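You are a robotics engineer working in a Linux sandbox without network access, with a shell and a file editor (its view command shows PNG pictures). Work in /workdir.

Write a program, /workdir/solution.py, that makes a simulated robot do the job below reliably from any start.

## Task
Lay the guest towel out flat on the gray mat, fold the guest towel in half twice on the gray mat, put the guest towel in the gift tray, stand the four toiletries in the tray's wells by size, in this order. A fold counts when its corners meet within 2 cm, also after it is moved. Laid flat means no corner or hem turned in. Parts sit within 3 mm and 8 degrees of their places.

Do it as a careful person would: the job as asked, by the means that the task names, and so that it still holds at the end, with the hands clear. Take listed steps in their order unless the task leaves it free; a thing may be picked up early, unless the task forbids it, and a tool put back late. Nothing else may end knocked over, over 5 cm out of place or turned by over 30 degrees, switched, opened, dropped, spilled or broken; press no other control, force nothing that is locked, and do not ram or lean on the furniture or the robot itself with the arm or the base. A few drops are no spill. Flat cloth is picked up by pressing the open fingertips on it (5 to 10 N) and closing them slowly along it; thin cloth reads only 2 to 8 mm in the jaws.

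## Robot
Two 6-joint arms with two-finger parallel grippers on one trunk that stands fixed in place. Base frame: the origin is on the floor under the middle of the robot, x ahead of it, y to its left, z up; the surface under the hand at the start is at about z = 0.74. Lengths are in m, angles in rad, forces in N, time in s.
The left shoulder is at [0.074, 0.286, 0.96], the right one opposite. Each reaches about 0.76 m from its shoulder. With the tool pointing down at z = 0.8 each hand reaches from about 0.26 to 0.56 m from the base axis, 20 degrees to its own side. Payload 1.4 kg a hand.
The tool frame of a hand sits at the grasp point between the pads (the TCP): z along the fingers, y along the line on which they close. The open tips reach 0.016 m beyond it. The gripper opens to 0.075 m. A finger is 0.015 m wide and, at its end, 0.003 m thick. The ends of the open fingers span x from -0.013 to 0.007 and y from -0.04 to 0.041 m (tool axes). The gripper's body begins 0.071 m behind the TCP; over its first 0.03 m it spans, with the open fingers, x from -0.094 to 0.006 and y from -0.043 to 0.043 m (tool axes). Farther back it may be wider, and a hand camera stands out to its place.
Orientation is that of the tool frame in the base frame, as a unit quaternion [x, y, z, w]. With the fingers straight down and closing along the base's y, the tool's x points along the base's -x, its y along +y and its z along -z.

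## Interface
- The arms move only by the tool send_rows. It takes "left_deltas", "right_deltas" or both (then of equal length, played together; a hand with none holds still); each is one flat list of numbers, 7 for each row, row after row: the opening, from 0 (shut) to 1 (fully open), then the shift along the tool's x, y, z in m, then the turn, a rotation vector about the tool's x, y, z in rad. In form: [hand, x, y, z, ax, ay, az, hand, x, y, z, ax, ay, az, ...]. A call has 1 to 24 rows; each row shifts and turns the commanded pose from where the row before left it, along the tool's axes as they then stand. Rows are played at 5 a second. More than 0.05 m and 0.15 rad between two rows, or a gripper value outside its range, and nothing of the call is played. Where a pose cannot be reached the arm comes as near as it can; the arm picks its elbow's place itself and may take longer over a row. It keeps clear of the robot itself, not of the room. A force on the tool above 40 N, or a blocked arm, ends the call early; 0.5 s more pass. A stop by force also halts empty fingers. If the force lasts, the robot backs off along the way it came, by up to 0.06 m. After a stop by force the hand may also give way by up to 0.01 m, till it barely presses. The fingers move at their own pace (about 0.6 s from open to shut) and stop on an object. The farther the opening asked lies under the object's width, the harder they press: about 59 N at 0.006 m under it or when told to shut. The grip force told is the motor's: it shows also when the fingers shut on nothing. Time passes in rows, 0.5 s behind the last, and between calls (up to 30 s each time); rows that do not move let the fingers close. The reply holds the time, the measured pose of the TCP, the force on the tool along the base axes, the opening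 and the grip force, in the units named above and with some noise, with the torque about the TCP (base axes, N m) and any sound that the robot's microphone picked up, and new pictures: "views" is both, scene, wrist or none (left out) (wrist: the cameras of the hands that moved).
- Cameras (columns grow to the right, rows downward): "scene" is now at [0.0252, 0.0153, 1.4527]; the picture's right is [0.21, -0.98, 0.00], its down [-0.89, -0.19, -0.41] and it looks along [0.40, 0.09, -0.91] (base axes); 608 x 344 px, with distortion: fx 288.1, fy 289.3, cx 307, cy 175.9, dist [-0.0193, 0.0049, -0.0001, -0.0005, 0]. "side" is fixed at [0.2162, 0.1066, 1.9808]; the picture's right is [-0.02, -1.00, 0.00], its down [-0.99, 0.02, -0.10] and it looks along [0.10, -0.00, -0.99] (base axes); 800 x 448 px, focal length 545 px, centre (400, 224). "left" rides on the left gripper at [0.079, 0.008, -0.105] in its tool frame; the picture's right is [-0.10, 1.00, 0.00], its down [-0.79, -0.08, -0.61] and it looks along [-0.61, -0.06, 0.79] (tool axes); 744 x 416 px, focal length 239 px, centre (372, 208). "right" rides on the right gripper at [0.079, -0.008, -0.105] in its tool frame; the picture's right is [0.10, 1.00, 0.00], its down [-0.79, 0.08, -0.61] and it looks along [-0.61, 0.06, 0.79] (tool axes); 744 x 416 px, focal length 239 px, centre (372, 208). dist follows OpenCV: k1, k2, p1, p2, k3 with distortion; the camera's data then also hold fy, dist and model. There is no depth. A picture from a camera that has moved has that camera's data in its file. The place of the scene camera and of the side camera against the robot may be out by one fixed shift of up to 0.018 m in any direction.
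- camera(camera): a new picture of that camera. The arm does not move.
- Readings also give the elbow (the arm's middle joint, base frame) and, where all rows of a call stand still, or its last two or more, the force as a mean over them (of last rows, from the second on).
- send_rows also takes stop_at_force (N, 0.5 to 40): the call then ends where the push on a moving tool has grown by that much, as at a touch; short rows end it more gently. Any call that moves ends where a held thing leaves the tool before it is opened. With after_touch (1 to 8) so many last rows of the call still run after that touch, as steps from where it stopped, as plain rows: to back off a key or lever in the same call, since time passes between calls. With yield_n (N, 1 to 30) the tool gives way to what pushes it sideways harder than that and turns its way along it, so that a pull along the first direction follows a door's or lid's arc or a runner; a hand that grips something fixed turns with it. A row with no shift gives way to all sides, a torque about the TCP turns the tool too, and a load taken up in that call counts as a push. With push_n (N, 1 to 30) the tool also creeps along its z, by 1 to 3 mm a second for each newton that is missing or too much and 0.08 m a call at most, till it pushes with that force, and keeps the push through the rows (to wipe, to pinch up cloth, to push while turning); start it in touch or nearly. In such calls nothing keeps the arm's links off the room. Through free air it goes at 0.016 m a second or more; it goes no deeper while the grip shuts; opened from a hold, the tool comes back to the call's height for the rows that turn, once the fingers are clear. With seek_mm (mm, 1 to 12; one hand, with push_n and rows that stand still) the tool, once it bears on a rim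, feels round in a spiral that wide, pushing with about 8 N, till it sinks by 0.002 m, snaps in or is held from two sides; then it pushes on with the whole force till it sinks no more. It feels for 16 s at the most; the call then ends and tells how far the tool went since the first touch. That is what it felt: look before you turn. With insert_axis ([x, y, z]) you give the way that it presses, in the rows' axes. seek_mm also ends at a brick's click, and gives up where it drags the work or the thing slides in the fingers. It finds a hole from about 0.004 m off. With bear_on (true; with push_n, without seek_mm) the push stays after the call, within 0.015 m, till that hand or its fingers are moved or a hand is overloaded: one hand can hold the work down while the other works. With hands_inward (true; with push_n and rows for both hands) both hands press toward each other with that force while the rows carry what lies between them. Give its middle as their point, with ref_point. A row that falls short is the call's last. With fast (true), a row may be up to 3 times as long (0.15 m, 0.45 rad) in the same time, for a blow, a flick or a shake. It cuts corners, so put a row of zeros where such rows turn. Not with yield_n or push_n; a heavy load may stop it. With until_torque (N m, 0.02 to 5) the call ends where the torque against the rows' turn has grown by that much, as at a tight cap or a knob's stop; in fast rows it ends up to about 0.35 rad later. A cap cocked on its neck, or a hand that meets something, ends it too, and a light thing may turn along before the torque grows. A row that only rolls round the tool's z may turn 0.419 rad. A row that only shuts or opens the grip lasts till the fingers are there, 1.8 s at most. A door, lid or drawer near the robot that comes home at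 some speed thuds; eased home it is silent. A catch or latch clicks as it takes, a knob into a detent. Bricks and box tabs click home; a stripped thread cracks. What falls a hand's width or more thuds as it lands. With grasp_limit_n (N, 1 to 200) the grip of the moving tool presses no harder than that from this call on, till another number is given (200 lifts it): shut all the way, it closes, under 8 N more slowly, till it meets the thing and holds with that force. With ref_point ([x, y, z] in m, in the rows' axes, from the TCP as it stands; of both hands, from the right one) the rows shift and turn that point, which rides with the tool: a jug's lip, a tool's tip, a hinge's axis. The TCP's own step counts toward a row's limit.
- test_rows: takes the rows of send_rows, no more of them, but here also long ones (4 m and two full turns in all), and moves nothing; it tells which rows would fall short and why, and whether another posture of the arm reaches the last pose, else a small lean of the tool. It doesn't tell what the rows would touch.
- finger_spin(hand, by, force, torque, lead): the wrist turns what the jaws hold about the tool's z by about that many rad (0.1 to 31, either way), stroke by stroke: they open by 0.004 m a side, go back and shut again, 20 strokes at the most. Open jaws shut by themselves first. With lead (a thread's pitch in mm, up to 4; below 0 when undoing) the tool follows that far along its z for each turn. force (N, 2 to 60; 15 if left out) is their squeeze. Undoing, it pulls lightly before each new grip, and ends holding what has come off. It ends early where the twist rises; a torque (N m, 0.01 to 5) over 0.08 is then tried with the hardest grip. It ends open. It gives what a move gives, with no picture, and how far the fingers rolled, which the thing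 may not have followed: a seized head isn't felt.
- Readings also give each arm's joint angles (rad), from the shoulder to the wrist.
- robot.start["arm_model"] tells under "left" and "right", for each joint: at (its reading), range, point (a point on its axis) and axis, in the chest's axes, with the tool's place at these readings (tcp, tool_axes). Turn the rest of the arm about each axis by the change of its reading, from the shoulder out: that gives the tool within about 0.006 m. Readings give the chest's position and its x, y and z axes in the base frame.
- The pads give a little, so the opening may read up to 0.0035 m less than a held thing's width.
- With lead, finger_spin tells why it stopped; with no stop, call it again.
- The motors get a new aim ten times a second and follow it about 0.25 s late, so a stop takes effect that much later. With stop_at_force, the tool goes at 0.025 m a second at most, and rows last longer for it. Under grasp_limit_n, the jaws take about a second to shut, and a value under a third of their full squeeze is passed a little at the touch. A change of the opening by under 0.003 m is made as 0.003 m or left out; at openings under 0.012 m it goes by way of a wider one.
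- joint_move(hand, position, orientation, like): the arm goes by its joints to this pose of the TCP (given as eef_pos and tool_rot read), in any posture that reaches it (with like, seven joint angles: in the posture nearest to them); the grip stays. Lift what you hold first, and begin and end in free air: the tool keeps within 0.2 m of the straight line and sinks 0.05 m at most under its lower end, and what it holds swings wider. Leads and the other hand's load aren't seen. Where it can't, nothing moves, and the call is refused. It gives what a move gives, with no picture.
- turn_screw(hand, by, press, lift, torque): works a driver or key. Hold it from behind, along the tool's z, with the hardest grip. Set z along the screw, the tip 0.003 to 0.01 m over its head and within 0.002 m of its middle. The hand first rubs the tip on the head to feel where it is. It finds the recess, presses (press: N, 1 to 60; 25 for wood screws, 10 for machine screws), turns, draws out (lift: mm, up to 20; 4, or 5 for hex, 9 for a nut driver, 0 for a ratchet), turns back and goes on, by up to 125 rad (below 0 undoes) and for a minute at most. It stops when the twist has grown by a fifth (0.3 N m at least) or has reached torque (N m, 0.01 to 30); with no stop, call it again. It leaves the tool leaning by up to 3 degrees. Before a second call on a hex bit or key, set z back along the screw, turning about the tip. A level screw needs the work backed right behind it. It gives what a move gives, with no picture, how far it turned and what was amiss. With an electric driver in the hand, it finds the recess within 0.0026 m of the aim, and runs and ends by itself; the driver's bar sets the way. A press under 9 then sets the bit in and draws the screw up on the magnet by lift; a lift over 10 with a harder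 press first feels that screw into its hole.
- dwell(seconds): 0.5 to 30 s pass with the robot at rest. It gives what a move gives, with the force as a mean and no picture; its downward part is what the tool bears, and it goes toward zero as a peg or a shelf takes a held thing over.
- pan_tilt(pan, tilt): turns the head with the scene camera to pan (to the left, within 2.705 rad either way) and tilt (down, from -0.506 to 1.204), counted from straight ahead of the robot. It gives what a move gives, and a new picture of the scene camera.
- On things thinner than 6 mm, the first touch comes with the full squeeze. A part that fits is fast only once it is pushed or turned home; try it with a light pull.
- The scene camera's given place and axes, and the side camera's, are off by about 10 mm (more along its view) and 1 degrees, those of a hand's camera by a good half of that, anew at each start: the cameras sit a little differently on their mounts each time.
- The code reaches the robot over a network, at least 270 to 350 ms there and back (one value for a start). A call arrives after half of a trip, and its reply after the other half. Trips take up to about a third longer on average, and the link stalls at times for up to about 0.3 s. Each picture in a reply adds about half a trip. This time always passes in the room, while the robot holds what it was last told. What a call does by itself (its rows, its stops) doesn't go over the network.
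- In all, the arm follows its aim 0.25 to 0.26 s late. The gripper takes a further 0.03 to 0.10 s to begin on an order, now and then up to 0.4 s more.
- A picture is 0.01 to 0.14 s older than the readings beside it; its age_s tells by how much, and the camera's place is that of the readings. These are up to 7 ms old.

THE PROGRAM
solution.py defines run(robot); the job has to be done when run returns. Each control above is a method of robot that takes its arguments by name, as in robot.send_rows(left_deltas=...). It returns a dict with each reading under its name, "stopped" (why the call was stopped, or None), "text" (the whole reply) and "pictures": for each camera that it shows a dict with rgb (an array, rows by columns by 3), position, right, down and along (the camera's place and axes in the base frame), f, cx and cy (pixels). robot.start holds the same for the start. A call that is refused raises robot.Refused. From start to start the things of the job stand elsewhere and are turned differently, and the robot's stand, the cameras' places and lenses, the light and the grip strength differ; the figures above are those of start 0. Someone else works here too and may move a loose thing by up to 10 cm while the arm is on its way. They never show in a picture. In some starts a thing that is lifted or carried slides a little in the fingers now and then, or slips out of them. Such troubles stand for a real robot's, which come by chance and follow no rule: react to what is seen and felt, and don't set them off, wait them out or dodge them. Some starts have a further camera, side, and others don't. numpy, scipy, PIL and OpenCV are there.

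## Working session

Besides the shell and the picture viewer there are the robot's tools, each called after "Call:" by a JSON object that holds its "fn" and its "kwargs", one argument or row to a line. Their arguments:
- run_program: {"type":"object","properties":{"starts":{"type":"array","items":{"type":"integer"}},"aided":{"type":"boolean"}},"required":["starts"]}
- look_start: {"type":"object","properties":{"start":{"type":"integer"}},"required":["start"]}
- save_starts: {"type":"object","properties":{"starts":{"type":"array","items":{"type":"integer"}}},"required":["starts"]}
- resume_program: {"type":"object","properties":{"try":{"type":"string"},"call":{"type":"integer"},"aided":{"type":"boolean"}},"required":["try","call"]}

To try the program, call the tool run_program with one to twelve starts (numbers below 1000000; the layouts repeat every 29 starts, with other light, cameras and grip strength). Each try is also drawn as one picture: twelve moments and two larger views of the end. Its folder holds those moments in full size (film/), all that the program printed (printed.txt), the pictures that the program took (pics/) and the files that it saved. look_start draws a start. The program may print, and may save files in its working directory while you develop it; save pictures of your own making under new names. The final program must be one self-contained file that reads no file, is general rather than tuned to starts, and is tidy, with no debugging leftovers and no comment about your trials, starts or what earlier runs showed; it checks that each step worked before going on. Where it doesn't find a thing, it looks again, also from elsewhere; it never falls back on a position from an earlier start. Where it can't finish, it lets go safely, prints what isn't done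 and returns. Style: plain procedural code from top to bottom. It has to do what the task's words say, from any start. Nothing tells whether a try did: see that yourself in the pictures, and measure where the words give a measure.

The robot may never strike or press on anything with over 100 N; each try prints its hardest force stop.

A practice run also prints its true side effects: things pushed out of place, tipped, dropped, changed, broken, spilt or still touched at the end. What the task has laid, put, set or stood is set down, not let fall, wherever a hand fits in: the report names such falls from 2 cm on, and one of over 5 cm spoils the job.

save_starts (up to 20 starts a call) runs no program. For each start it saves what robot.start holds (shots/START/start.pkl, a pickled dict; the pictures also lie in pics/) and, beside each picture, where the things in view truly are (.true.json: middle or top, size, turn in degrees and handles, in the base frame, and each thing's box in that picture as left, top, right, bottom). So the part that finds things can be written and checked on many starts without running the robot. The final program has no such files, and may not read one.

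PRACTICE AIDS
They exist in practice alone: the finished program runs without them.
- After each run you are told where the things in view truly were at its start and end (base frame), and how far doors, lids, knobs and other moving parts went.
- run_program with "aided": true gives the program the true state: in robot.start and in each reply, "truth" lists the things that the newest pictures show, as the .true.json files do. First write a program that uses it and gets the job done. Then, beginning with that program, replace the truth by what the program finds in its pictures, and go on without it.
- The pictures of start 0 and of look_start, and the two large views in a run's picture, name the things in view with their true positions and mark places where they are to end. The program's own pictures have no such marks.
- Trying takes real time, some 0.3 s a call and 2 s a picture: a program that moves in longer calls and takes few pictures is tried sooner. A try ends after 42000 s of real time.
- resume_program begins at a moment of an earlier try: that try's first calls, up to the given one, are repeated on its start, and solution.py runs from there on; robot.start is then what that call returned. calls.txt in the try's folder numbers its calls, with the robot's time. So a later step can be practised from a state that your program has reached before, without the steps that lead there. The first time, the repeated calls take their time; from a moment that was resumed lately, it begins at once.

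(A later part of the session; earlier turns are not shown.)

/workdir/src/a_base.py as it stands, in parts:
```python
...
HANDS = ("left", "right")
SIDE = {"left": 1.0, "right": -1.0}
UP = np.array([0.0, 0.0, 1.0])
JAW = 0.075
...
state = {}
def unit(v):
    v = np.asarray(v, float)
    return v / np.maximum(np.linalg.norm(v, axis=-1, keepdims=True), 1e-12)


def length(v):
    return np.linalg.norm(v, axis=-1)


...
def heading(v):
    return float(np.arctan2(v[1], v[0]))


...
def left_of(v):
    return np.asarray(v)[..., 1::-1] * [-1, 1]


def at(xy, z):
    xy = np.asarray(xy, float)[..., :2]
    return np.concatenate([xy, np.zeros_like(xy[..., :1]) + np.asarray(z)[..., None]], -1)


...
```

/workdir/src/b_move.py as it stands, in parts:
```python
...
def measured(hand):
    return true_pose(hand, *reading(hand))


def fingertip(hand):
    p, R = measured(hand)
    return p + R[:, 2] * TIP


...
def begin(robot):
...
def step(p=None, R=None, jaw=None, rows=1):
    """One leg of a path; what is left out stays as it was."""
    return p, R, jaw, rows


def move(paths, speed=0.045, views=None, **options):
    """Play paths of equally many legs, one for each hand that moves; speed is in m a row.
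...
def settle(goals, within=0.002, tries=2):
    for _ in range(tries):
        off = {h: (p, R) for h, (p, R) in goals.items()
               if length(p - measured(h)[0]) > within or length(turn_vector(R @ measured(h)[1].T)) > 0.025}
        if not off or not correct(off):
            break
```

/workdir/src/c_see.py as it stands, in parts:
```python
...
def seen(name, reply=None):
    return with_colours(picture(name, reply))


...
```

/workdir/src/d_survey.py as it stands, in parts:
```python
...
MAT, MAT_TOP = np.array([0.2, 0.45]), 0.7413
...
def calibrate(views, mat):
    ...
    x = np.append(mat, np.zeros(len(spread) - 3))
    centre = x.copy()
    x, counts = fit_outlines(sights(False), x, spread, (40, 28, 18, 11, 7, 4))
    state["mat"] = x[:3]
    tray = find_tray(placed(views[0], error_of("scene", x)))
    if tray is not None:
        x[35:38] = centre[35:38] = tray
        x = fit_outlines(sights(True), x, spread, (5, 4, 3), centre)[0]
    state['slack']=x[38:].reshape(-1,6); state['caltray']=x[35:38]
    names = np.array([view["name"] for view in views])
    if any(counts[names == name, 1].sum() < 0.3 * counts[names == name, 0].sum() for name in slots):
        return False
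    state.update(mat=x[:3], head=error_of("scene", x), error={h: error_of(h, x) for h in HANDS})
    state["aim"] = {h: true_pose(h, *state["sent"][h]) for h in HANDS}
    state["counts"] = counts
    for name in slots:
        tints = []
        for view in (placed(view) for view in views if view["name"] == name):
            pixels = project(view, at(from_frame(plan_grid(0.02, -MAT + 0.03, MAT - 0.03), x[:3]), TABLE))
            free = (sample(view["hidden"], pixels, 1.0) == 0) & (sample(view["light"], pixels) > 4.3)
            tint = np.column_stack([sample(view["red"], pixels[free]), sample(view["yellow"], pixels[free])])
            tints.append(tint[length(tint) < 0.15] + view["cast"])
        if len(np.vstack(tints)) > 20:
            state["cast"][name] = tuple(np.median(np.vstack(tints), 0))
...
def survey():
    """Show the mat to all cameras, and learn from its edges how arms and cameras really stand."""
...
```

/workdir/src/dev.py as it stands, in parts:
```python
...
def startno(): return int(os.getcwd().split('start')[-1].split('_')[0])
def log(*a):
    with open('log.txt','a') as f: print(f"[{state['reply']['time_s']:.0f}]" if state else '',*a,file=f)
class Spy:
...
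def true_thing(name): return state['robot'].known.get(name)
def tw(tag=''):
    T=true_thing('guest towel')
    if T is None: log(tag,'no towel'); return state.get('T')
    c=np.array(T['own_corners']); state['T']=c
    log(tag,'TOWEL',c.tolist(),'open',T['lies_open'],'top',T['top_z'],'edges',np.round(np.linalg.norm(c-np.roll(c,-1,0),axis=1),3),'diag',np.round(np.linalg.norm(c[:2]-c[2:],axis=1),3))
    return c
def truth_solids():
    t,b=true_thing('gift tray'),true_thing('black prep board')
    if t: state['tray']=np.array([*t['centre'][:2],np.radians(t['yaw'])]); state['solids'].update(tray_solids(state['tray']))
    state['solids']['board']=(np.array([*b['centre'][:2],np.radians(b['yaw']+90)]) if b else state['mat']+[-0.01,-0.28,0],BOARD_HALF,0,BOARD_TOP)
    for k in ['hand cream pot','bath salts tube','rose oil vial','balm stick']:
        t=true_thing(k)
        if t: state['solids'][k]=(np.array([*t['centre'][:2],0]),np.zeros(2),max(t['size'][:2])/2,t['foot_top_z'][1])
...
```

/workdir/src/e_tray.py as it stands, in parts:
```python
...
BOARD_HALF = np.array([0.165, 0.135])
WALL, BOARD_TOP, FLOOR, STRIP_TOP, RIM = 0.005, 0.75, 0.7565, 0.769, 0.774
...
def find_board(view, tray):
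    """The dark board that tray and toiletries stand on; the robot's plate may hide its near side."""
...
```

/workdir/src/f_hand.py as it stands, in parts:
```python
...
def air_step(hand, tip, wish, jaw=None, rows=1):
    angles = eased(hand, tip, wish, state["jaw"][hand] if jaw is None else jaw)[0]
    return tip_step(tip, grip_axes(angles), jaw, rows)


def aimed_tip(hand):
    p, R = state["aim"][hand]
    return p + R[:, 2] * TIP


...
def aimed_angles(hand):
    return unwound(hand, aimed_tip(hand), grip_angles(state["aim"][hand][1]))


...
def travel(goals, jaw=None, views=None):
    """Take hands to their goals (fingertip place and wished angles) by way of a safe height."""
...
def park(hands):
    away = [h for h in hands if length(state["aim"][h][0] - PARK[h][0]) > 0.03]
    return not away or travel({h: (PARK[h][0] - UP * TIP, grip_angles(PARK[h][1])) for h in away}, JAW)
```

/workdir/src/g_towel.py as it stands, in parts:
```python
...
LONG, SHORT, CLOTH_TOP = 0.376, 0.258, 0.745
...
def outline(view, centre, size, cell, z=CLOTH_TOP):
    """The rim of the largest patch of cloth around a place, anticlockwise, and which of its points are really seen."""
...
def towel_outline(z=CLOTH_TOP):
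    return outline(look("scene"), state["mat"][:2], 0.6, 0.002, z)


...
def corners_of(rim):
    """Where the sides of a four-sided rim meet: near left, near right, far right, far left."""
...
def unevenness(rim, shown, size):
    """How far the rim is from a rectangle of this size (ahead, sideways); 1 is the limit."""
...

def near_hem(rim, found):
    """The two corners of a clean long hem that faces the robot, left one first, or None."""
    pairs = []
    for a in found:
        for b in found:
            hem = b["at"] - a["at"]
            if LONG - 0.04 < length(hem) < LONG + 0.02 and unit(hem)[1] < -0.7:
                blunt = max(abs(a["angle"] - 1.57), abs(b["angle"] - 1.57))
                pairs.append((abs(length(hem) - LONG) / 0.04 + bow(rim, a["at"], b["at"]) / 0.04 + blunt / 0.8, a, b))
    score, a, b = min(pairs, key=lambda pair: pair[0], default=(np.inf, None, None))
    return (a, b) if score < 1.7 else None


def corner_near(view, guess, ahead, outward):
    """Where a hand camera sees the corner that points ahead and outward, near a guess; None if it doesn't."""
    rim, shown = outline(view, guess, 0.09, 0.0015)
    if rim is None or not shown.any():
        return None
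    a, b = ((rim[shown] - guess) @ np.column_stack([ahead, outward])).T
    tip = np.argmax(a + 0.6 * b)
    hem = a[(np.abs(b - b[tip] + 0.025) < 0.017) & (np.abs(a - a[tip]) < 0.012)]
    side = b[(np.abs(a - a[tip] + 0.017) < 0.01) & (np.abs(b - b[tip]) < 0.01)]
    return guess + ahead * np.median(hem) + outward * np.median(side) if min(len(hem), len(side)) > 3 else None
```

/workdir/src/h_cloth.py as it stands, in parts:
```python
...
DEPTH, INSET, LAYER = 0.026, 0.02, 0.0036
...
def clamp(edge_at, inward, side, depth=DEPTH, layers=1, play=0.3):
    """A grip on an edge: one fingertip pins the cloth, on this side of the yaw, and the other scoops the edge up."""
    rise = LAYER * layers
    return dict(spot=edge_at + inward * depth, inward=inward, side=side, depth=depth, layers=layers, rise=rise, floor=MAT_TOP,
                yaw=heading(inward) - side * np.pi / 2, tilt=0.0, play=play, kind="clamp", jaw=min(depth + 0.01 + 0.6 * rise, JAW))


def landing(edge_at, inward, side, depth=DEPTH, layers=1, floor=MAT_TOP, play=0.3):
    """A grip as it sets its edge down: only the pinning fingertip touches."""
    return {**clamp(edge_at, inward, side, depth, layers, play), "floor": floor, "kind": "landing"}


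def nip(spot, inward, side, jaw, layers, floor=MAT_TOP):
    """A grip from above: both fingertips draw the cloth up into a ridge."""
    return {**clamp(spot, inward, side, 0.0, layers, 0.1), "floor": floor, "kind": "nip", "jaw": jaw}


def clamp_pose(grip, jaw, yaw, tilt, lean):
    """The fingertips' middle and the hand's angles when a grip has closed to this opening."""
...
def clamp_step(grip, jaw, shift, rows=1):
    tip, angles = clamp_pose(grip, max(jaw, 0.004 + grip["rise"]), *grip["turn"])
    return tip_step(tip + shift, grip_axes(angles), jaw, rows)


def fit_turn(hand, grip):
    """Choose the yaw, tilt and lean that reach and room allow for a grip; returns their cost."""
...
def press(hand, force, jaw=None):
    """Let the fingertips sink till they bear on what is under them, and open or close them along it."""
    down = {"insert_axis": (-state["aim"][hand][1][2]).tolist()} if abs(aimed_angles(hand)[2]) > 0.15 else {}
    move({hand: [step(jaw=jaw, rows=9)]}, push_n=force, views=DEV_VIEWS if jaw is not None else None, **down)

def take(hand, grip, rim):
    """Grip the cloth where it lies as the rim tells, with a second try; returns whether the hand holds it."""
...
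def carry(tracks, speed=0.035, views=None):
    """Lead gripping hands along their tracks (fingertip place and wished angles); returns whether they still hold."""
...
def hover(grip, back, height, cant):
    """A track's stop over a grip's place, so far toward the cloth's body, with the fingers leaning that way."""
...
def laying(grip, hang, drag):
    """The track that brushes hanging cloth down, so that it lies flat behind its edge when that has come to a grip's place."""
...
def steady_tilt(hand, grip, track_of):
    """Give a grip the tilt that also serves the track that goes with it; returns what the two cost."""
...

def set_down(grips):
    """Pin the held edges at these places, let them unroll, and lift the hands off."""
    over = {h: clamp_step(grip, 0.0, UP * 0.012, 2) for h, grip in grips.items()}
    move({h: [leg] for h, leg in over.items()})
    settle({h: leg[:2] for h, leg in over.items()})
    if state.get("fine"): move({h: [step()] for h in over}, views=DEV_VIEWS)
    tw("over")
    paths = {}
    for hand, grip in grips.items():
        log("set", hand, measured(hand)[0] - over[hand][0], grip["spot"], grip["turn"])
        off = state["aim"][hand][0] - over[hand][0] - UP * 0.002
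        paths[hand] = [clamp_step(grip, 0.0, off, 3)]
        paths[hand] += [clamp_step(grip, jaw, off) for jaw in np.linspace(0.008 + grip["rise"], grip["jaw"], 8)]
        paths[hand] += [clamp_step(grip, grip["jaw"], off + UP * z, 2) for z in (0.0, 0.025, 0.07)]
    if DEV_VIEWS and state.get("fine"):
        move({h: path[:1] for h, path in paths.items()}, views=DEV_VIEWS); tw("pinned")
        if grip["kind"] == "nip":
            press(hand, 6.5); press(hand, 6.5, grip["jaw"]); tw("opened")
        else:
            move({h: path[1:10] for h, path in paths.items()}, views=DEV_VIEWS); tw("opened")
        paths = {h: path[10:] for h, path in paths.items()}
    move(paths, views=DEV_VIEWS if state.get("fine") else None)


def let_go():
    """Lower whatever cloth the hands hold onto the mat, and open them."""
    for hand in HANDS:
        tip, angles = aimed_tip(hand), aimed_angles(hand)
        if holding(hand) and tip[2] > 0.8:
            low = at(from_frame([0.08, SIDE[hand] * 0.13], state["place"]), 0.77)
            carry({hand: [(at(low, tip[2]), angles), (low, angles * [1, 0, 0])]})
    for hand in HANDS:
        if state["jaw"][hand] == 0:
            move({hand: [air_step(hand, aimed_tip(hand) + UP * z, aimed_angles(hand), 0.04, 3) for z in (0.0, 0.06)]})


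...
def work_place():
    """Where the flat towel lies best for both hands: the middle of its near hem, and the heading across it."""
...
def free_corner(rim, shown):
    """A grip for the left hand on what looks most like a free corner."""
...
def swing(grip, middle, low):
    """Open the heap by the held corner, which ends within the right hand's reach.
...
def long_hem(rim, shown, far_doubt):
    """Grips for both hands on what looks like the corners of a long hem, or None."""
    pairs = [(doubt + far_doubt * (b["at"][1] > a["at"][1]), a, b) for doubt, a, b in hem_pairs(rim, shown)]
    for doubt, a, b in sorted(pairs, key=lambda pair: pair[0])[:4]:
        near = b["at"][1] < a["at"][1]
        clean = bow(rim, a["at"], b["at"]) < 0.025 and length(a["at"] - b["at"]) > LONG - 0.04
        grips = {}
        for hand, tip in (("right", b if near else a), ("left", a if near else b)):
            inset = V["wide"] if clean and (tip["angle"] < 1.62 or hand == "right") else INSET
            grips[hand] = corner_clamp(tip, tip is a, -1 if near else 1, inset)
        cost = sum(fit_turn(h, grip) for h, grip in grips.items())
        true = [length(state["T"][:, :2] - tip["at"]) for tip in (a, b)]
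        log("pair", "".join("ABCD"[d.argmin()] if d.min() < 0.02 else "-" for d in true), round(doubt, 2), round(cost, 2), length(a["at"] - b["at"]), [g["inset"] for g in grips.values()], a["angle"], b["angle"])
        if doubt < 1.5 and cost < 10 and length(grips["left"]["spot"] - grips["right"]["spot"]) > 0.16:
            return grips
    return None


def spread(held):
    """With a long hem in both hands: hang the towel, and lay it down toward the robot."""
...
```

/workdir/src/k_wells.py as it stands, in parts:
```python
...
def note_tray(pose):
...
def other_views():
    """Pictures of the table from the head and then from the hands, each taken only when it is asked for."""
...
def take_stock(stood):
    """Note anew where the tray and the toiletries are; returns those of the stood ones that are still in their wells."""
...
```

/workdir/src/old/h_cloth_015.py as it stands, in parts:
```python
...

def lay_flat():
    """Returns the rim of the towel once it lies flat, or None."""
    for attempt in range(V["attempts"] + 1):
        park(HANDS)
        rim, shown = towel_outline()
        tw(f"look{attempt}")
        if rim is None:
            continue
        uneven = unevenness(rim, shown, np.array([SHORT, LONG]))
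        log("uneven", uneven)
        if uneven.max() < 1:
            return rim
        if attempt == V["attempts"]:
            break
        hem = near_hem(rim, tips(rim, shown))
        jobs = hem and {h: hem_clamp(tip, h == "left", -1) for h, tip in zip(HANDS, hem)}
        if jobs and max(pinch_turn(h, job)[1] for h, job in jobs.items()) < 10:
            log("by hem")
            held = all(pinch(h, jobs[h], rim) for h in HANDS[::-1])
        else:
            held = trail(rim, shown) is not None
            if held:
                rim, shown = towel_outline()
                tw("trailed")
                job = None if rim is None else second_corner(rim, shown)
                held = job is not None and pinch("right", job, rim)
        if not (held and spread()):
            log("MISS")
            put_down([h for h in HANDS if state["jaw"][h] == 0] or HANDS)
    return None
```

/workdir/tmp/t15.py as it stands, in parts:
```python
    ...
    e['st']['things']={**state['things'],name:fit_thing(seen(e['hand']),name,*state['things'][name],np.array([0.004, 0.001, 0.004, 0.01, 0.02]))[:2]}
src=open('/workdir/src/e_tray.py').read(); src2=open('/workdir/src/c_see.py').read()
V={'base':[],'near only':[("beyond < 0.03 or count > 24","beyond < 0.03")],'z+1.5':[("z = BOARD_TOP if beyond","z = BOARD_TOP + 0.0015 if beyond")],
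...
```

```bash
cd /workdir && cp -r src tmp/src_ctx7 && python - <<'E'
import re
p='src/h_cloth.py'; s=open(p).read()
a=s.index('def set_down(grips):'); b=s.index('def let_go():')
s=s[:a]+'''def set_down(grips, brush=0.0):
    """Pin the held edges at these places, let them unroll, brush over them so far, and lift the hands off."""
    over = {h: clamp_step(grip, 0.0, UP * 0.012, 2) for h, grip in grips.items()}
    move({h: [leg] for h, leg in over.items()})
    settle({h: leg[:2] for h, leg in over.items()})
    paths = {}
    for hand, grip in grips.items():
        log("set", hand, measured(hand)[0] - over[hand][0], grip["spot"], grip["turn"])
        off = state["aim"][hand][0] - over[hand][0] - UP * 0.002
        paths[hand] = [clamp_step(grip, 0.0, off, 3)]
        paths[hand] += [clamp_step(grip, jaw, off) for jaw in np.linspace(0.008 + grip["rise"], grip["jaw"], 8)]
        paths[hand] += [clamp_step(grip, grip["jaw"], off + UP * z, 2) for z in (0.0, 0.008)]
        tip, angles = clamp_pose(grip, grip["jaw"], *grip["turn"])
        tip = tip + off - at(grip["inward"] * brush, 0.0)
        paths[hand] += [air_step(hand, tip + UP * z, angles, grip["jaw"], rows) for z, rows in ((0.008, 1 + int(brush / 0.01)), (0.025, 2), (0.07, 2))]
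    if DEV_VIEWS and state.get("fine"):
        move({h: path[:1] for h, path in paths.items()}, views=DEV_VIEWS); tw("pinned")
        if grip["kind"] == "nip":
            press(hand, 6.5); press(hand, 6.5, grip["jaw"]); tw("opened")
        else:
            move({h: path[1:10] for h, path in paths.items()}, views=DEV_VIEWS); tw("opened")
        paths = {h: path[10:] for h, path in paths.items()}
    move(paths, views=DEV_VIEWS if state.get("fine") else None)
    if state.get("fine"): tw("lifted")


'''+s[b:]
s=s.replace('inset = V["wide"] if clean','inset = 0.045 if clean')
s=s.replace('''        true = [length(state["T"][:, :2] - tip["at"]) for tip in (a, b)]
        log("pair", "".join("ABCD"[d.argmin()] if d.min() < 0.02 else "-" for d in true), round''','''        log("pair", true_pair(a["at"], b["at"]), round''')
s+='''

def lay_flat():
    """Open the towel out until it lies flat; returns its rim, or None."""
    spreads = swings = 0
    for _ in range(14):
        park(HANDS)
        rim, shown = towel_outline()
        if rim is None:
            continue
        tw("look")
        uneven = unevenness(rim, shown, np.array([SHORT, LONG]))
        log("uneven", uneven)
        if uneven.max() < 1:
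            return rim
        if dev_late(): return None
        grips = long_hem(rim, shown, 1.2 if swings == 1 and not spreads else 0.5) if swings and spreads < 3 else None
        if grips:
            done = all(take(h, grip, rim) for h, grip in grips.items()) and spread(grips)
            spreads += 1
        else:
            grip = free_corner(rim, shown)
            done = grip and take("left", grip, rim) and swing(grip, rim.mean(0), not swings)
            spreads, swings = 0, swings + bool(done)
        if not done:
            log("MISS")
            let_go()
    return None
'''
open(p,'w').write(s)

p='src/g_towel.py'; s=open(p).read()
a=s.index('def near_hem('); b=s.index('def corner_near(')
s=s[:a]+s[b:]+'''

def width_near(view, spot, ahead, sideways):
    """How wide a hand camera sees the cloth from back to front, in a band that lies sideways of a spot; None if it doesn't."""
    rim, shown = outline(view, spot, 0.15, 0.0015)
    if rim is None:
        return None
    a, b = ((rim[shown] - spot) @ np.column_stack([ahead, sideways])).T
    far, near = (a[(b > 0) & (b < 0.04) & (a * sign > 0)] for sign in (1, -1))
    return np.median(far) - np.median(near) if min(len(far), len(near)) > 3 else None
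'''
open(p,'w').write(s)

p='src/d_survey.py'; s=open(p).read()
s=s.replace("    state['slack']=x[38:].reshape(-1,6); state['caltray']=x[35:38]\n","")
s=s.replace('''    state["counts"] = counts
''','''    state["tray"] = None if tray is None else x[35:38]
''')
open(p,'w').write(s)
p='src/e_tray.py'; s=open(p).read()
s=re.sub(r"    state\['tray_scores'\].*\n","",s)
open(p,'w').write(s)

p='src/dev.py'; s=open(p).read()
s+='''def true_pair(a,b):
    if state.get('T') is None: return '??'
    return ''.join('ABCD'[d.argmin()] if d.min()<0.02 else '-' for d in [length(state['T'][:,:2]-p) for p in (a,b)])
def dev_late(): return state['reply']['time_s']>state.get('late',1e9)
'''
open(p,'w').write(s)
E
cat > src/i_fold.py <<'E'


# ---------------------------------------------------------------- folding

def mirrored(grip, edge_at, depth, below):
    """The grip as it sets its edge down at a place, turned over, on so many layers."""
    return {**landing(edge_at, -grip["inward"], -grip["side"], depth, grip["layers"], MAT_TOP + LAYER * below),
            "tilt": grip["tilt"], "jaw": grip["jaw"] + 0.015}


def first_fold(rim):
    """Lift the near hem, which draws the far one within reach, and lay it on that."""
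    near_left, near_right, far_right, far_left = corners_of(rim)
    along = unit(near_left - near_right)
    ahead, grips = -left_of(along), {}

    def track_of(grip):
        return [hover(grip, *stop) for stop in ((0.0, 0.03, 0.3), (-0.02, 0.15, 0.2), (0.0, 0.11, 0.0), (0.04, 0.075, -0.3))]
    for hand, corner in (("right", near_right), ("left", near_left)):
        grips[hand] = clamp(corner - SIDE[hand] * along * INSET, ahead, -1, play=0.15)
        steady_tilt(hand, grips[hand], track_of)
    if not all(take(h, grip, rim) for h, grip in grips.items()):
        return False
    tracks = {h: track_of(grip) for h, grip in grips.items()}
    corners = {h: grip["spot"] + ahead * 0.135 + SIDE[h] * along * INSET for h, grip in grips.items()}
    backs, ends = dict.fromkeys(HANDS, 0.04), {}
    for k in range(4):
        if not carry({h: track + track[-1:] for h, track in tracks.items()}, 0.025, "wrist"):
            return False
        tw("hover")
        before = dict(backs)
        for hand, grip in grips.items():
            view, outward = seen(hand), SIDE[hand] * along
            corner = corner_near(view, corners[hand], ahead, outward) if backs[hand] > 0.015 else None
            width = width_near(view, fingertip(hand)[:2] + ahead * 0.01, ahead, -outward)
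            log("far", hand, corners[hand], corner, width, backs[hand], (corners[hand] - fingertip(hand)[:2]) @ ahead)
            if corner is not None and length(corner - corners[hand]) < (0.015 if k else 0.05):
                corners[hand] = corner
            if k and width and width > 0.138:
                backs[hand] = max(backs[hand] - np.clip(1.6 * (width - 0.133), 0.01, 0.022), 0.005)
            ends[hand] = mirrored(grip, corners[hand] - outward * (INSET - 0.003) + along * V["glide"][hand], 0.032, 1)
            fit_turn(hand, ends[hand])
        if k and backs == before:
            break
        tracks = {h: [hover(end, backs[h], 0.042, 0.3)] for h, end in ends.items()}
    if not carry({h: [hover(end, 0.7 * backs[h], 0.02, 0.2), hover(end, 0.0, 0.016, 0.0)] for h, end in ends.items()}, 0.012):
        return False
    set_down(ends, 0.035)
    return True


def second_fold(rim):
    """Lay the strip's right end on its left one."""
    near_left, near_right, far_right, far_left = corners_of(rim)
    along = unit(far_left - far_right)
    outward = -left_of(along)
    grip = clamp(far_right + unit(near_right - far_right) * V["from2"], along, 1, V["depth2"], 2, play=0.15)
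    span = length(far_left - far_right) - grip["depth"]

    def track_of(grip):
        return [hover(grip, *stop) for stop in ((0.012, 0.035, 0.5), (0.06, 0.045, 0.4), (0.45 * span, 0.06, 0.0), (span - 0.095, 0.055, -0.35))]
    log("fold2", steady_tilt("left", grip, track_of))
    if not take("left", grip, rim) or not carry({"left": track_of(grip) + track_of(grip)[-1:]}, 0.025, "wrist"):
        return False
    tw("hover2")
    corner = corner_near(seen("left"), far_left, along, outward)
    log("end", far_left, corner)
    if corner is None or length(corner - far_left) > 0.025:
        corner = far_left
    end = mirrored(grip, corner - outward * (V["from2"] - 0.003), grip["depth"] + 0.021, 2)
    fit_turn("left", end)
    if not carry({"left": [hover(end, -0.006, 0.045, 0.3)] * 2}, 0.015, DEV_VIEWS):
        return False
    tw("hover2")
    set_down({"left": end}, 0.05)
    return True
E
cat > src/l_main.py <<'E'


# ---------------------------------------------------------------- the job

def look_around():
    """Learn how the robot stands, and where mat, tray, board and toiletries are; returns whether all of them showed."""
    if not any(survey() and state["tray"] is not None for _ in range(3)):
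        return False
    note_tray(state["tray"])
    for view in other_views():
        board = find_board(view, state["tray"])
        if board is not None:
            state["solids"]["board"] = board, BOARD_HALF, 0.0, BOARD_TOP
            break
    take_stock(set())
    return True
E
cat > src/x10.py <<'E'

DEV_VIEWS,DEV_SCENE,DEV_BOTH='wrist',None,'both'
def pat(goals,floor):
    wishes={h:aimed_angles(h)*[1,0,1] for h in goals}
    move({h:[air_step(h,at(xy,floor+0.05),wishes[h],0.004,2),air_step(h,at(xy,floor+0.012),wishes[h],0.004,3)] for h,xy in goals.items()})
    for h in goals: press(h,6.5); log('pat',h,fingertip(h),goals[h])
    move({h:[air_step(h,aimed_tip(h)+UP*0.06,wishes[h],0.04,3),step()] for h in goals},views='wrist'); tw('patted')
def frame(rim):
    nl,nr,fr,fl=corners_of(rim); along=unit(fl+nl-fr-nr); return np.array([nl,nr,fr,fl]),along,-left_of(along)
def push(rim,how):
    corners,along,out=frame(rim); c=state['T'][:,:2]
    d=unit(along+out) if how=='v' else along; s=c@d; side=left_of(d)
    lat=(c@side).mean()+(0 if how=='v' else 0.025); jaw=0.024 if how=='v' else 0.03
    lead=-0.005 if how=='v' else 0.007
    a,b=d*(s.max()+lead+0.014)+side*lat,d*(max(s.min(),s.max()-0.03)+lead-0.008)+side*lat
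    wish=(heading(d),0,0)
    travel({'left':(at(a,MAT_TOP+0.04),wish)},jaw)
    leg=air_step('left',at(a,MAT_TOP+0.008),wish,jaw,3); move({'left':[leg]}); settle({'left':leg[:2]}); press('left',6.5)
    p=state['aim']['left'][0]; log('push down',fingertip('left')-at(a,MAT_TOP))
    move({'left':[step(p+at(b-a,-0.001)),step(rows=2)]},0.005,'wrist'); log('pushed',fingertip('left')-at(b,MAT_TOP)); tw('pushed')
    move({'left':[step(p+at(b-a+d*0.012,0.004),rows=2),step(p+at(b-a+d*0.012,0.06),rows=2)]})
    return True
def scoop(rim):
    corners,along,out=frame(rim); c=state['T'][:,:2]; s=c@along
    edge_at=along*s.max()+out*((c@out).mean()-0.025)
    grip=clamp(edge_at,-along,-1,0.065,4,play=0.15); fit_turn('left',grip)
    tip,angles=clamp_pose(grip,grip['jaw'],*grip['turn']); travel({'left':(tip+UP*0.06,angles)},JAW)
    over=clamp_step(grip,grip['jaw'],UP*0.015,3); move({'left':[over]}); settle({'left':over[:2]}); press('left',6.5)
    sunk=aimed_tip('left')-tip; last=0.065-min(np.ptp(s),0.025)-0.004
    move({'left':[clamp_step(grip,j,sunk) for j in np.linspace(grip['jaw'],last,7)]+[step(rows=2)]},views='wrist'); tw('pushed')
    move({'left':[clamp_step(grip,JAW,sunk,3),clamp_step(grip,JAW,sunk+UP*0.06,3)]})
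    return True
def beam(rim,d):
    corners,along,out=frame(rim)
    grip=nip((corners[0]+corners[3])/2-along*d+out*0.005,out,-1,JAW,4)
    if not take('left',grip,rim): return False
    tw('nipped')
    if not carry({'left':[hover(grip,0,z,0) for z in (0.05,0.12,0.12)]},0.02,'both'): return False
    tw('lifted4'); log('hull',true_thing('guest towel')['corners'])
    if not carry({'left':[hover(grip,0,0.04,0)]},0.015): return False
    set_down({'left':grip}); return True
def hang_carry(rim,how):
    corners,along,out=frame(rim); inward=-along
    grip=nip(corners[3]-out*0.045+inward*0.045,inward,-1,JAW,4)
    if how=='crease': inward=along; grip=clamp((corners[1]+corners[2])/2,inward,1,0.055,4,play=0.15)
    hang=LONG/2-0.06; end=dict(grip) if how=='nip' else landing(grip['spot']-inward*grip['depth'],inward,1,grip['depth'],4,MAT_TOP,0.1)
    steady_tilt('left',end,lambda g:laying(g,hang,0.01))
    if not take('left',grip,rim): return False
    tw('nipped'); lean=0.3 if how=='nip' else 0.6
    if not carry({'left':[hover(grip,*s) for s in ((0.005,0.04,lean),(0.04,0.1,0.7*lean),(0.09,0.16,0.2),(0.11,0.2,0.0))]},0.03,'wrist'): return False
    tw('lifted4'); track=laying(end,hang,0.01)
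    if not carry({'left':track[:1]*4},0.03) or not carry({'left':track},0.022): return False
    set_down({'left':end}); return True
OPS={'v':lambda r:push(r,'v'),'flat':lambda r:push(r,'flat'),'scoop':scoop,'b5':lambda r:beam(r,0.05),'b7':lambda r:beam(r,0.07),'b9':lambda r:beam(r,0.09),
     'nip':lambda r:hang_carry(r,'nip'),'crease':lambda r:hang_carry(r,'crease')}
def run(robot):
    global V
    n=startno(); robot=Spy(robot); begin(robot); v=n//29%12; state['late']=200
    g=[(0,0),(0.012,0.012),(0.022,0.008)][v%3]
    V=dict(glide=dict(right=g[0],left=g[1]),from2=(0.04,0.06)[v//3%2],depth2=(0.035,0.026)[v//6],
           ops=[('v','b5','flat','b9','nip'),('flat','b9','v','crease','b5'),('scoop','b7','v','nip','flat'),('b5','v','b7','scoop','crease')][v%4]); log(V)
    if 'fake' in os.getcwd(): survey(); truth_solids()
    else: log('survey',look_around(),state.get('mat'),state.get('tray'),true_thing('gift tray'),state['solids'].get('board'),true_thing('black prep board'))
    state['place']=work_place(); log('place',state['place'])
    rim=lay_flat()
    if rim is None: return
    log('FLAT'); state['fine']=True
    if not first_fold(rim): return log('MISS')
    c=state['T']; y=np.argsort(c[:,1]); tops={'right':c[y[:2]][c[y[:2],2].argmax()],'left':c[y[2:]][c[y[2:],2].argmax()]}
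    pat({h:tops[h][:2]+[-0.01,-0.012*SIDE[h]] for h in HANDS},MAT_TOP+0.007)
    park(HANDS); rim,shown=towel_outline(0.749); c=tw('fold1'); log('uneven',unevenness(rim,shown,np.array([SHORT/2,LONG])),corners_of(rim))
    if state['reply']['time_s']>290: return
    if not second_fold(rim): return log('MISS')
    c=state['T']; pat({'left':c[c[:,2].argmax(),:2]-0.012},MAT_TOP+0.014)
    park(HANDS); rim,shown=towel_outline(0.757); c=tw('fold2'); log('uneven',unevenness(rim,shown,np.array([SHORT/2,LONG/2])),corners_of(rim))
    for how in V['ops']:
        if state['reply']['time_s']>345 or np.ptp(c[:,:2],axis=0).max()>0.07 and 'fake' not in os.getcwd(): return
        log('op',how)
        if not OPS[how](rim): log('MISS'); let_go()
        park(HANDS); rim,shown=towel_outline(0.757); c=tw('after '+how)
E
tools/build.sh a_base b_move c_see d_survey e_tray f_hand g_towel h_cloth i_fold j_things k_wells l_main dev x10 && python tools/undef.py && PAT='MISS|far|end|op ' python tools/fake.py 0 30 60 90
```

```text
2022 solution.py
undefined set() unused {'next_job', 'note', 'stand_toiletries', '__getattr__', 'rec', 'DEV_BOTH', 'restore', '__init__'}Traceback (most recent call last):
  File "/workdir/tools/fake.py", line 72, in <module>
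    f=Fake(n,m); m.run(f); print(n,'ok sim',round(f.r['time_s']),'calls',f.k,'real',round(time.time()-t0)); sys.stdout.flush(); os.system('grep -E "${PAT:-MISS}" log.txt | grep -v TOWEL')
                 ~~~~~^^^
  File "/workdir/solution.py", line 2006, in run
    state['place']=work_place(); log('place',state['place'])
                   ~~~~~~~~~~^^
  File "/workdir/solution.py", line 1146, in work_place
    far = mirrored(hem_clamp(place, "right"), from_frame([SHORT / 2 + 0.022, INSET + 0.01 - LONG / 2], place), 1)
TypeError: mirrored() missing 1 required positional argument: 'below'
```

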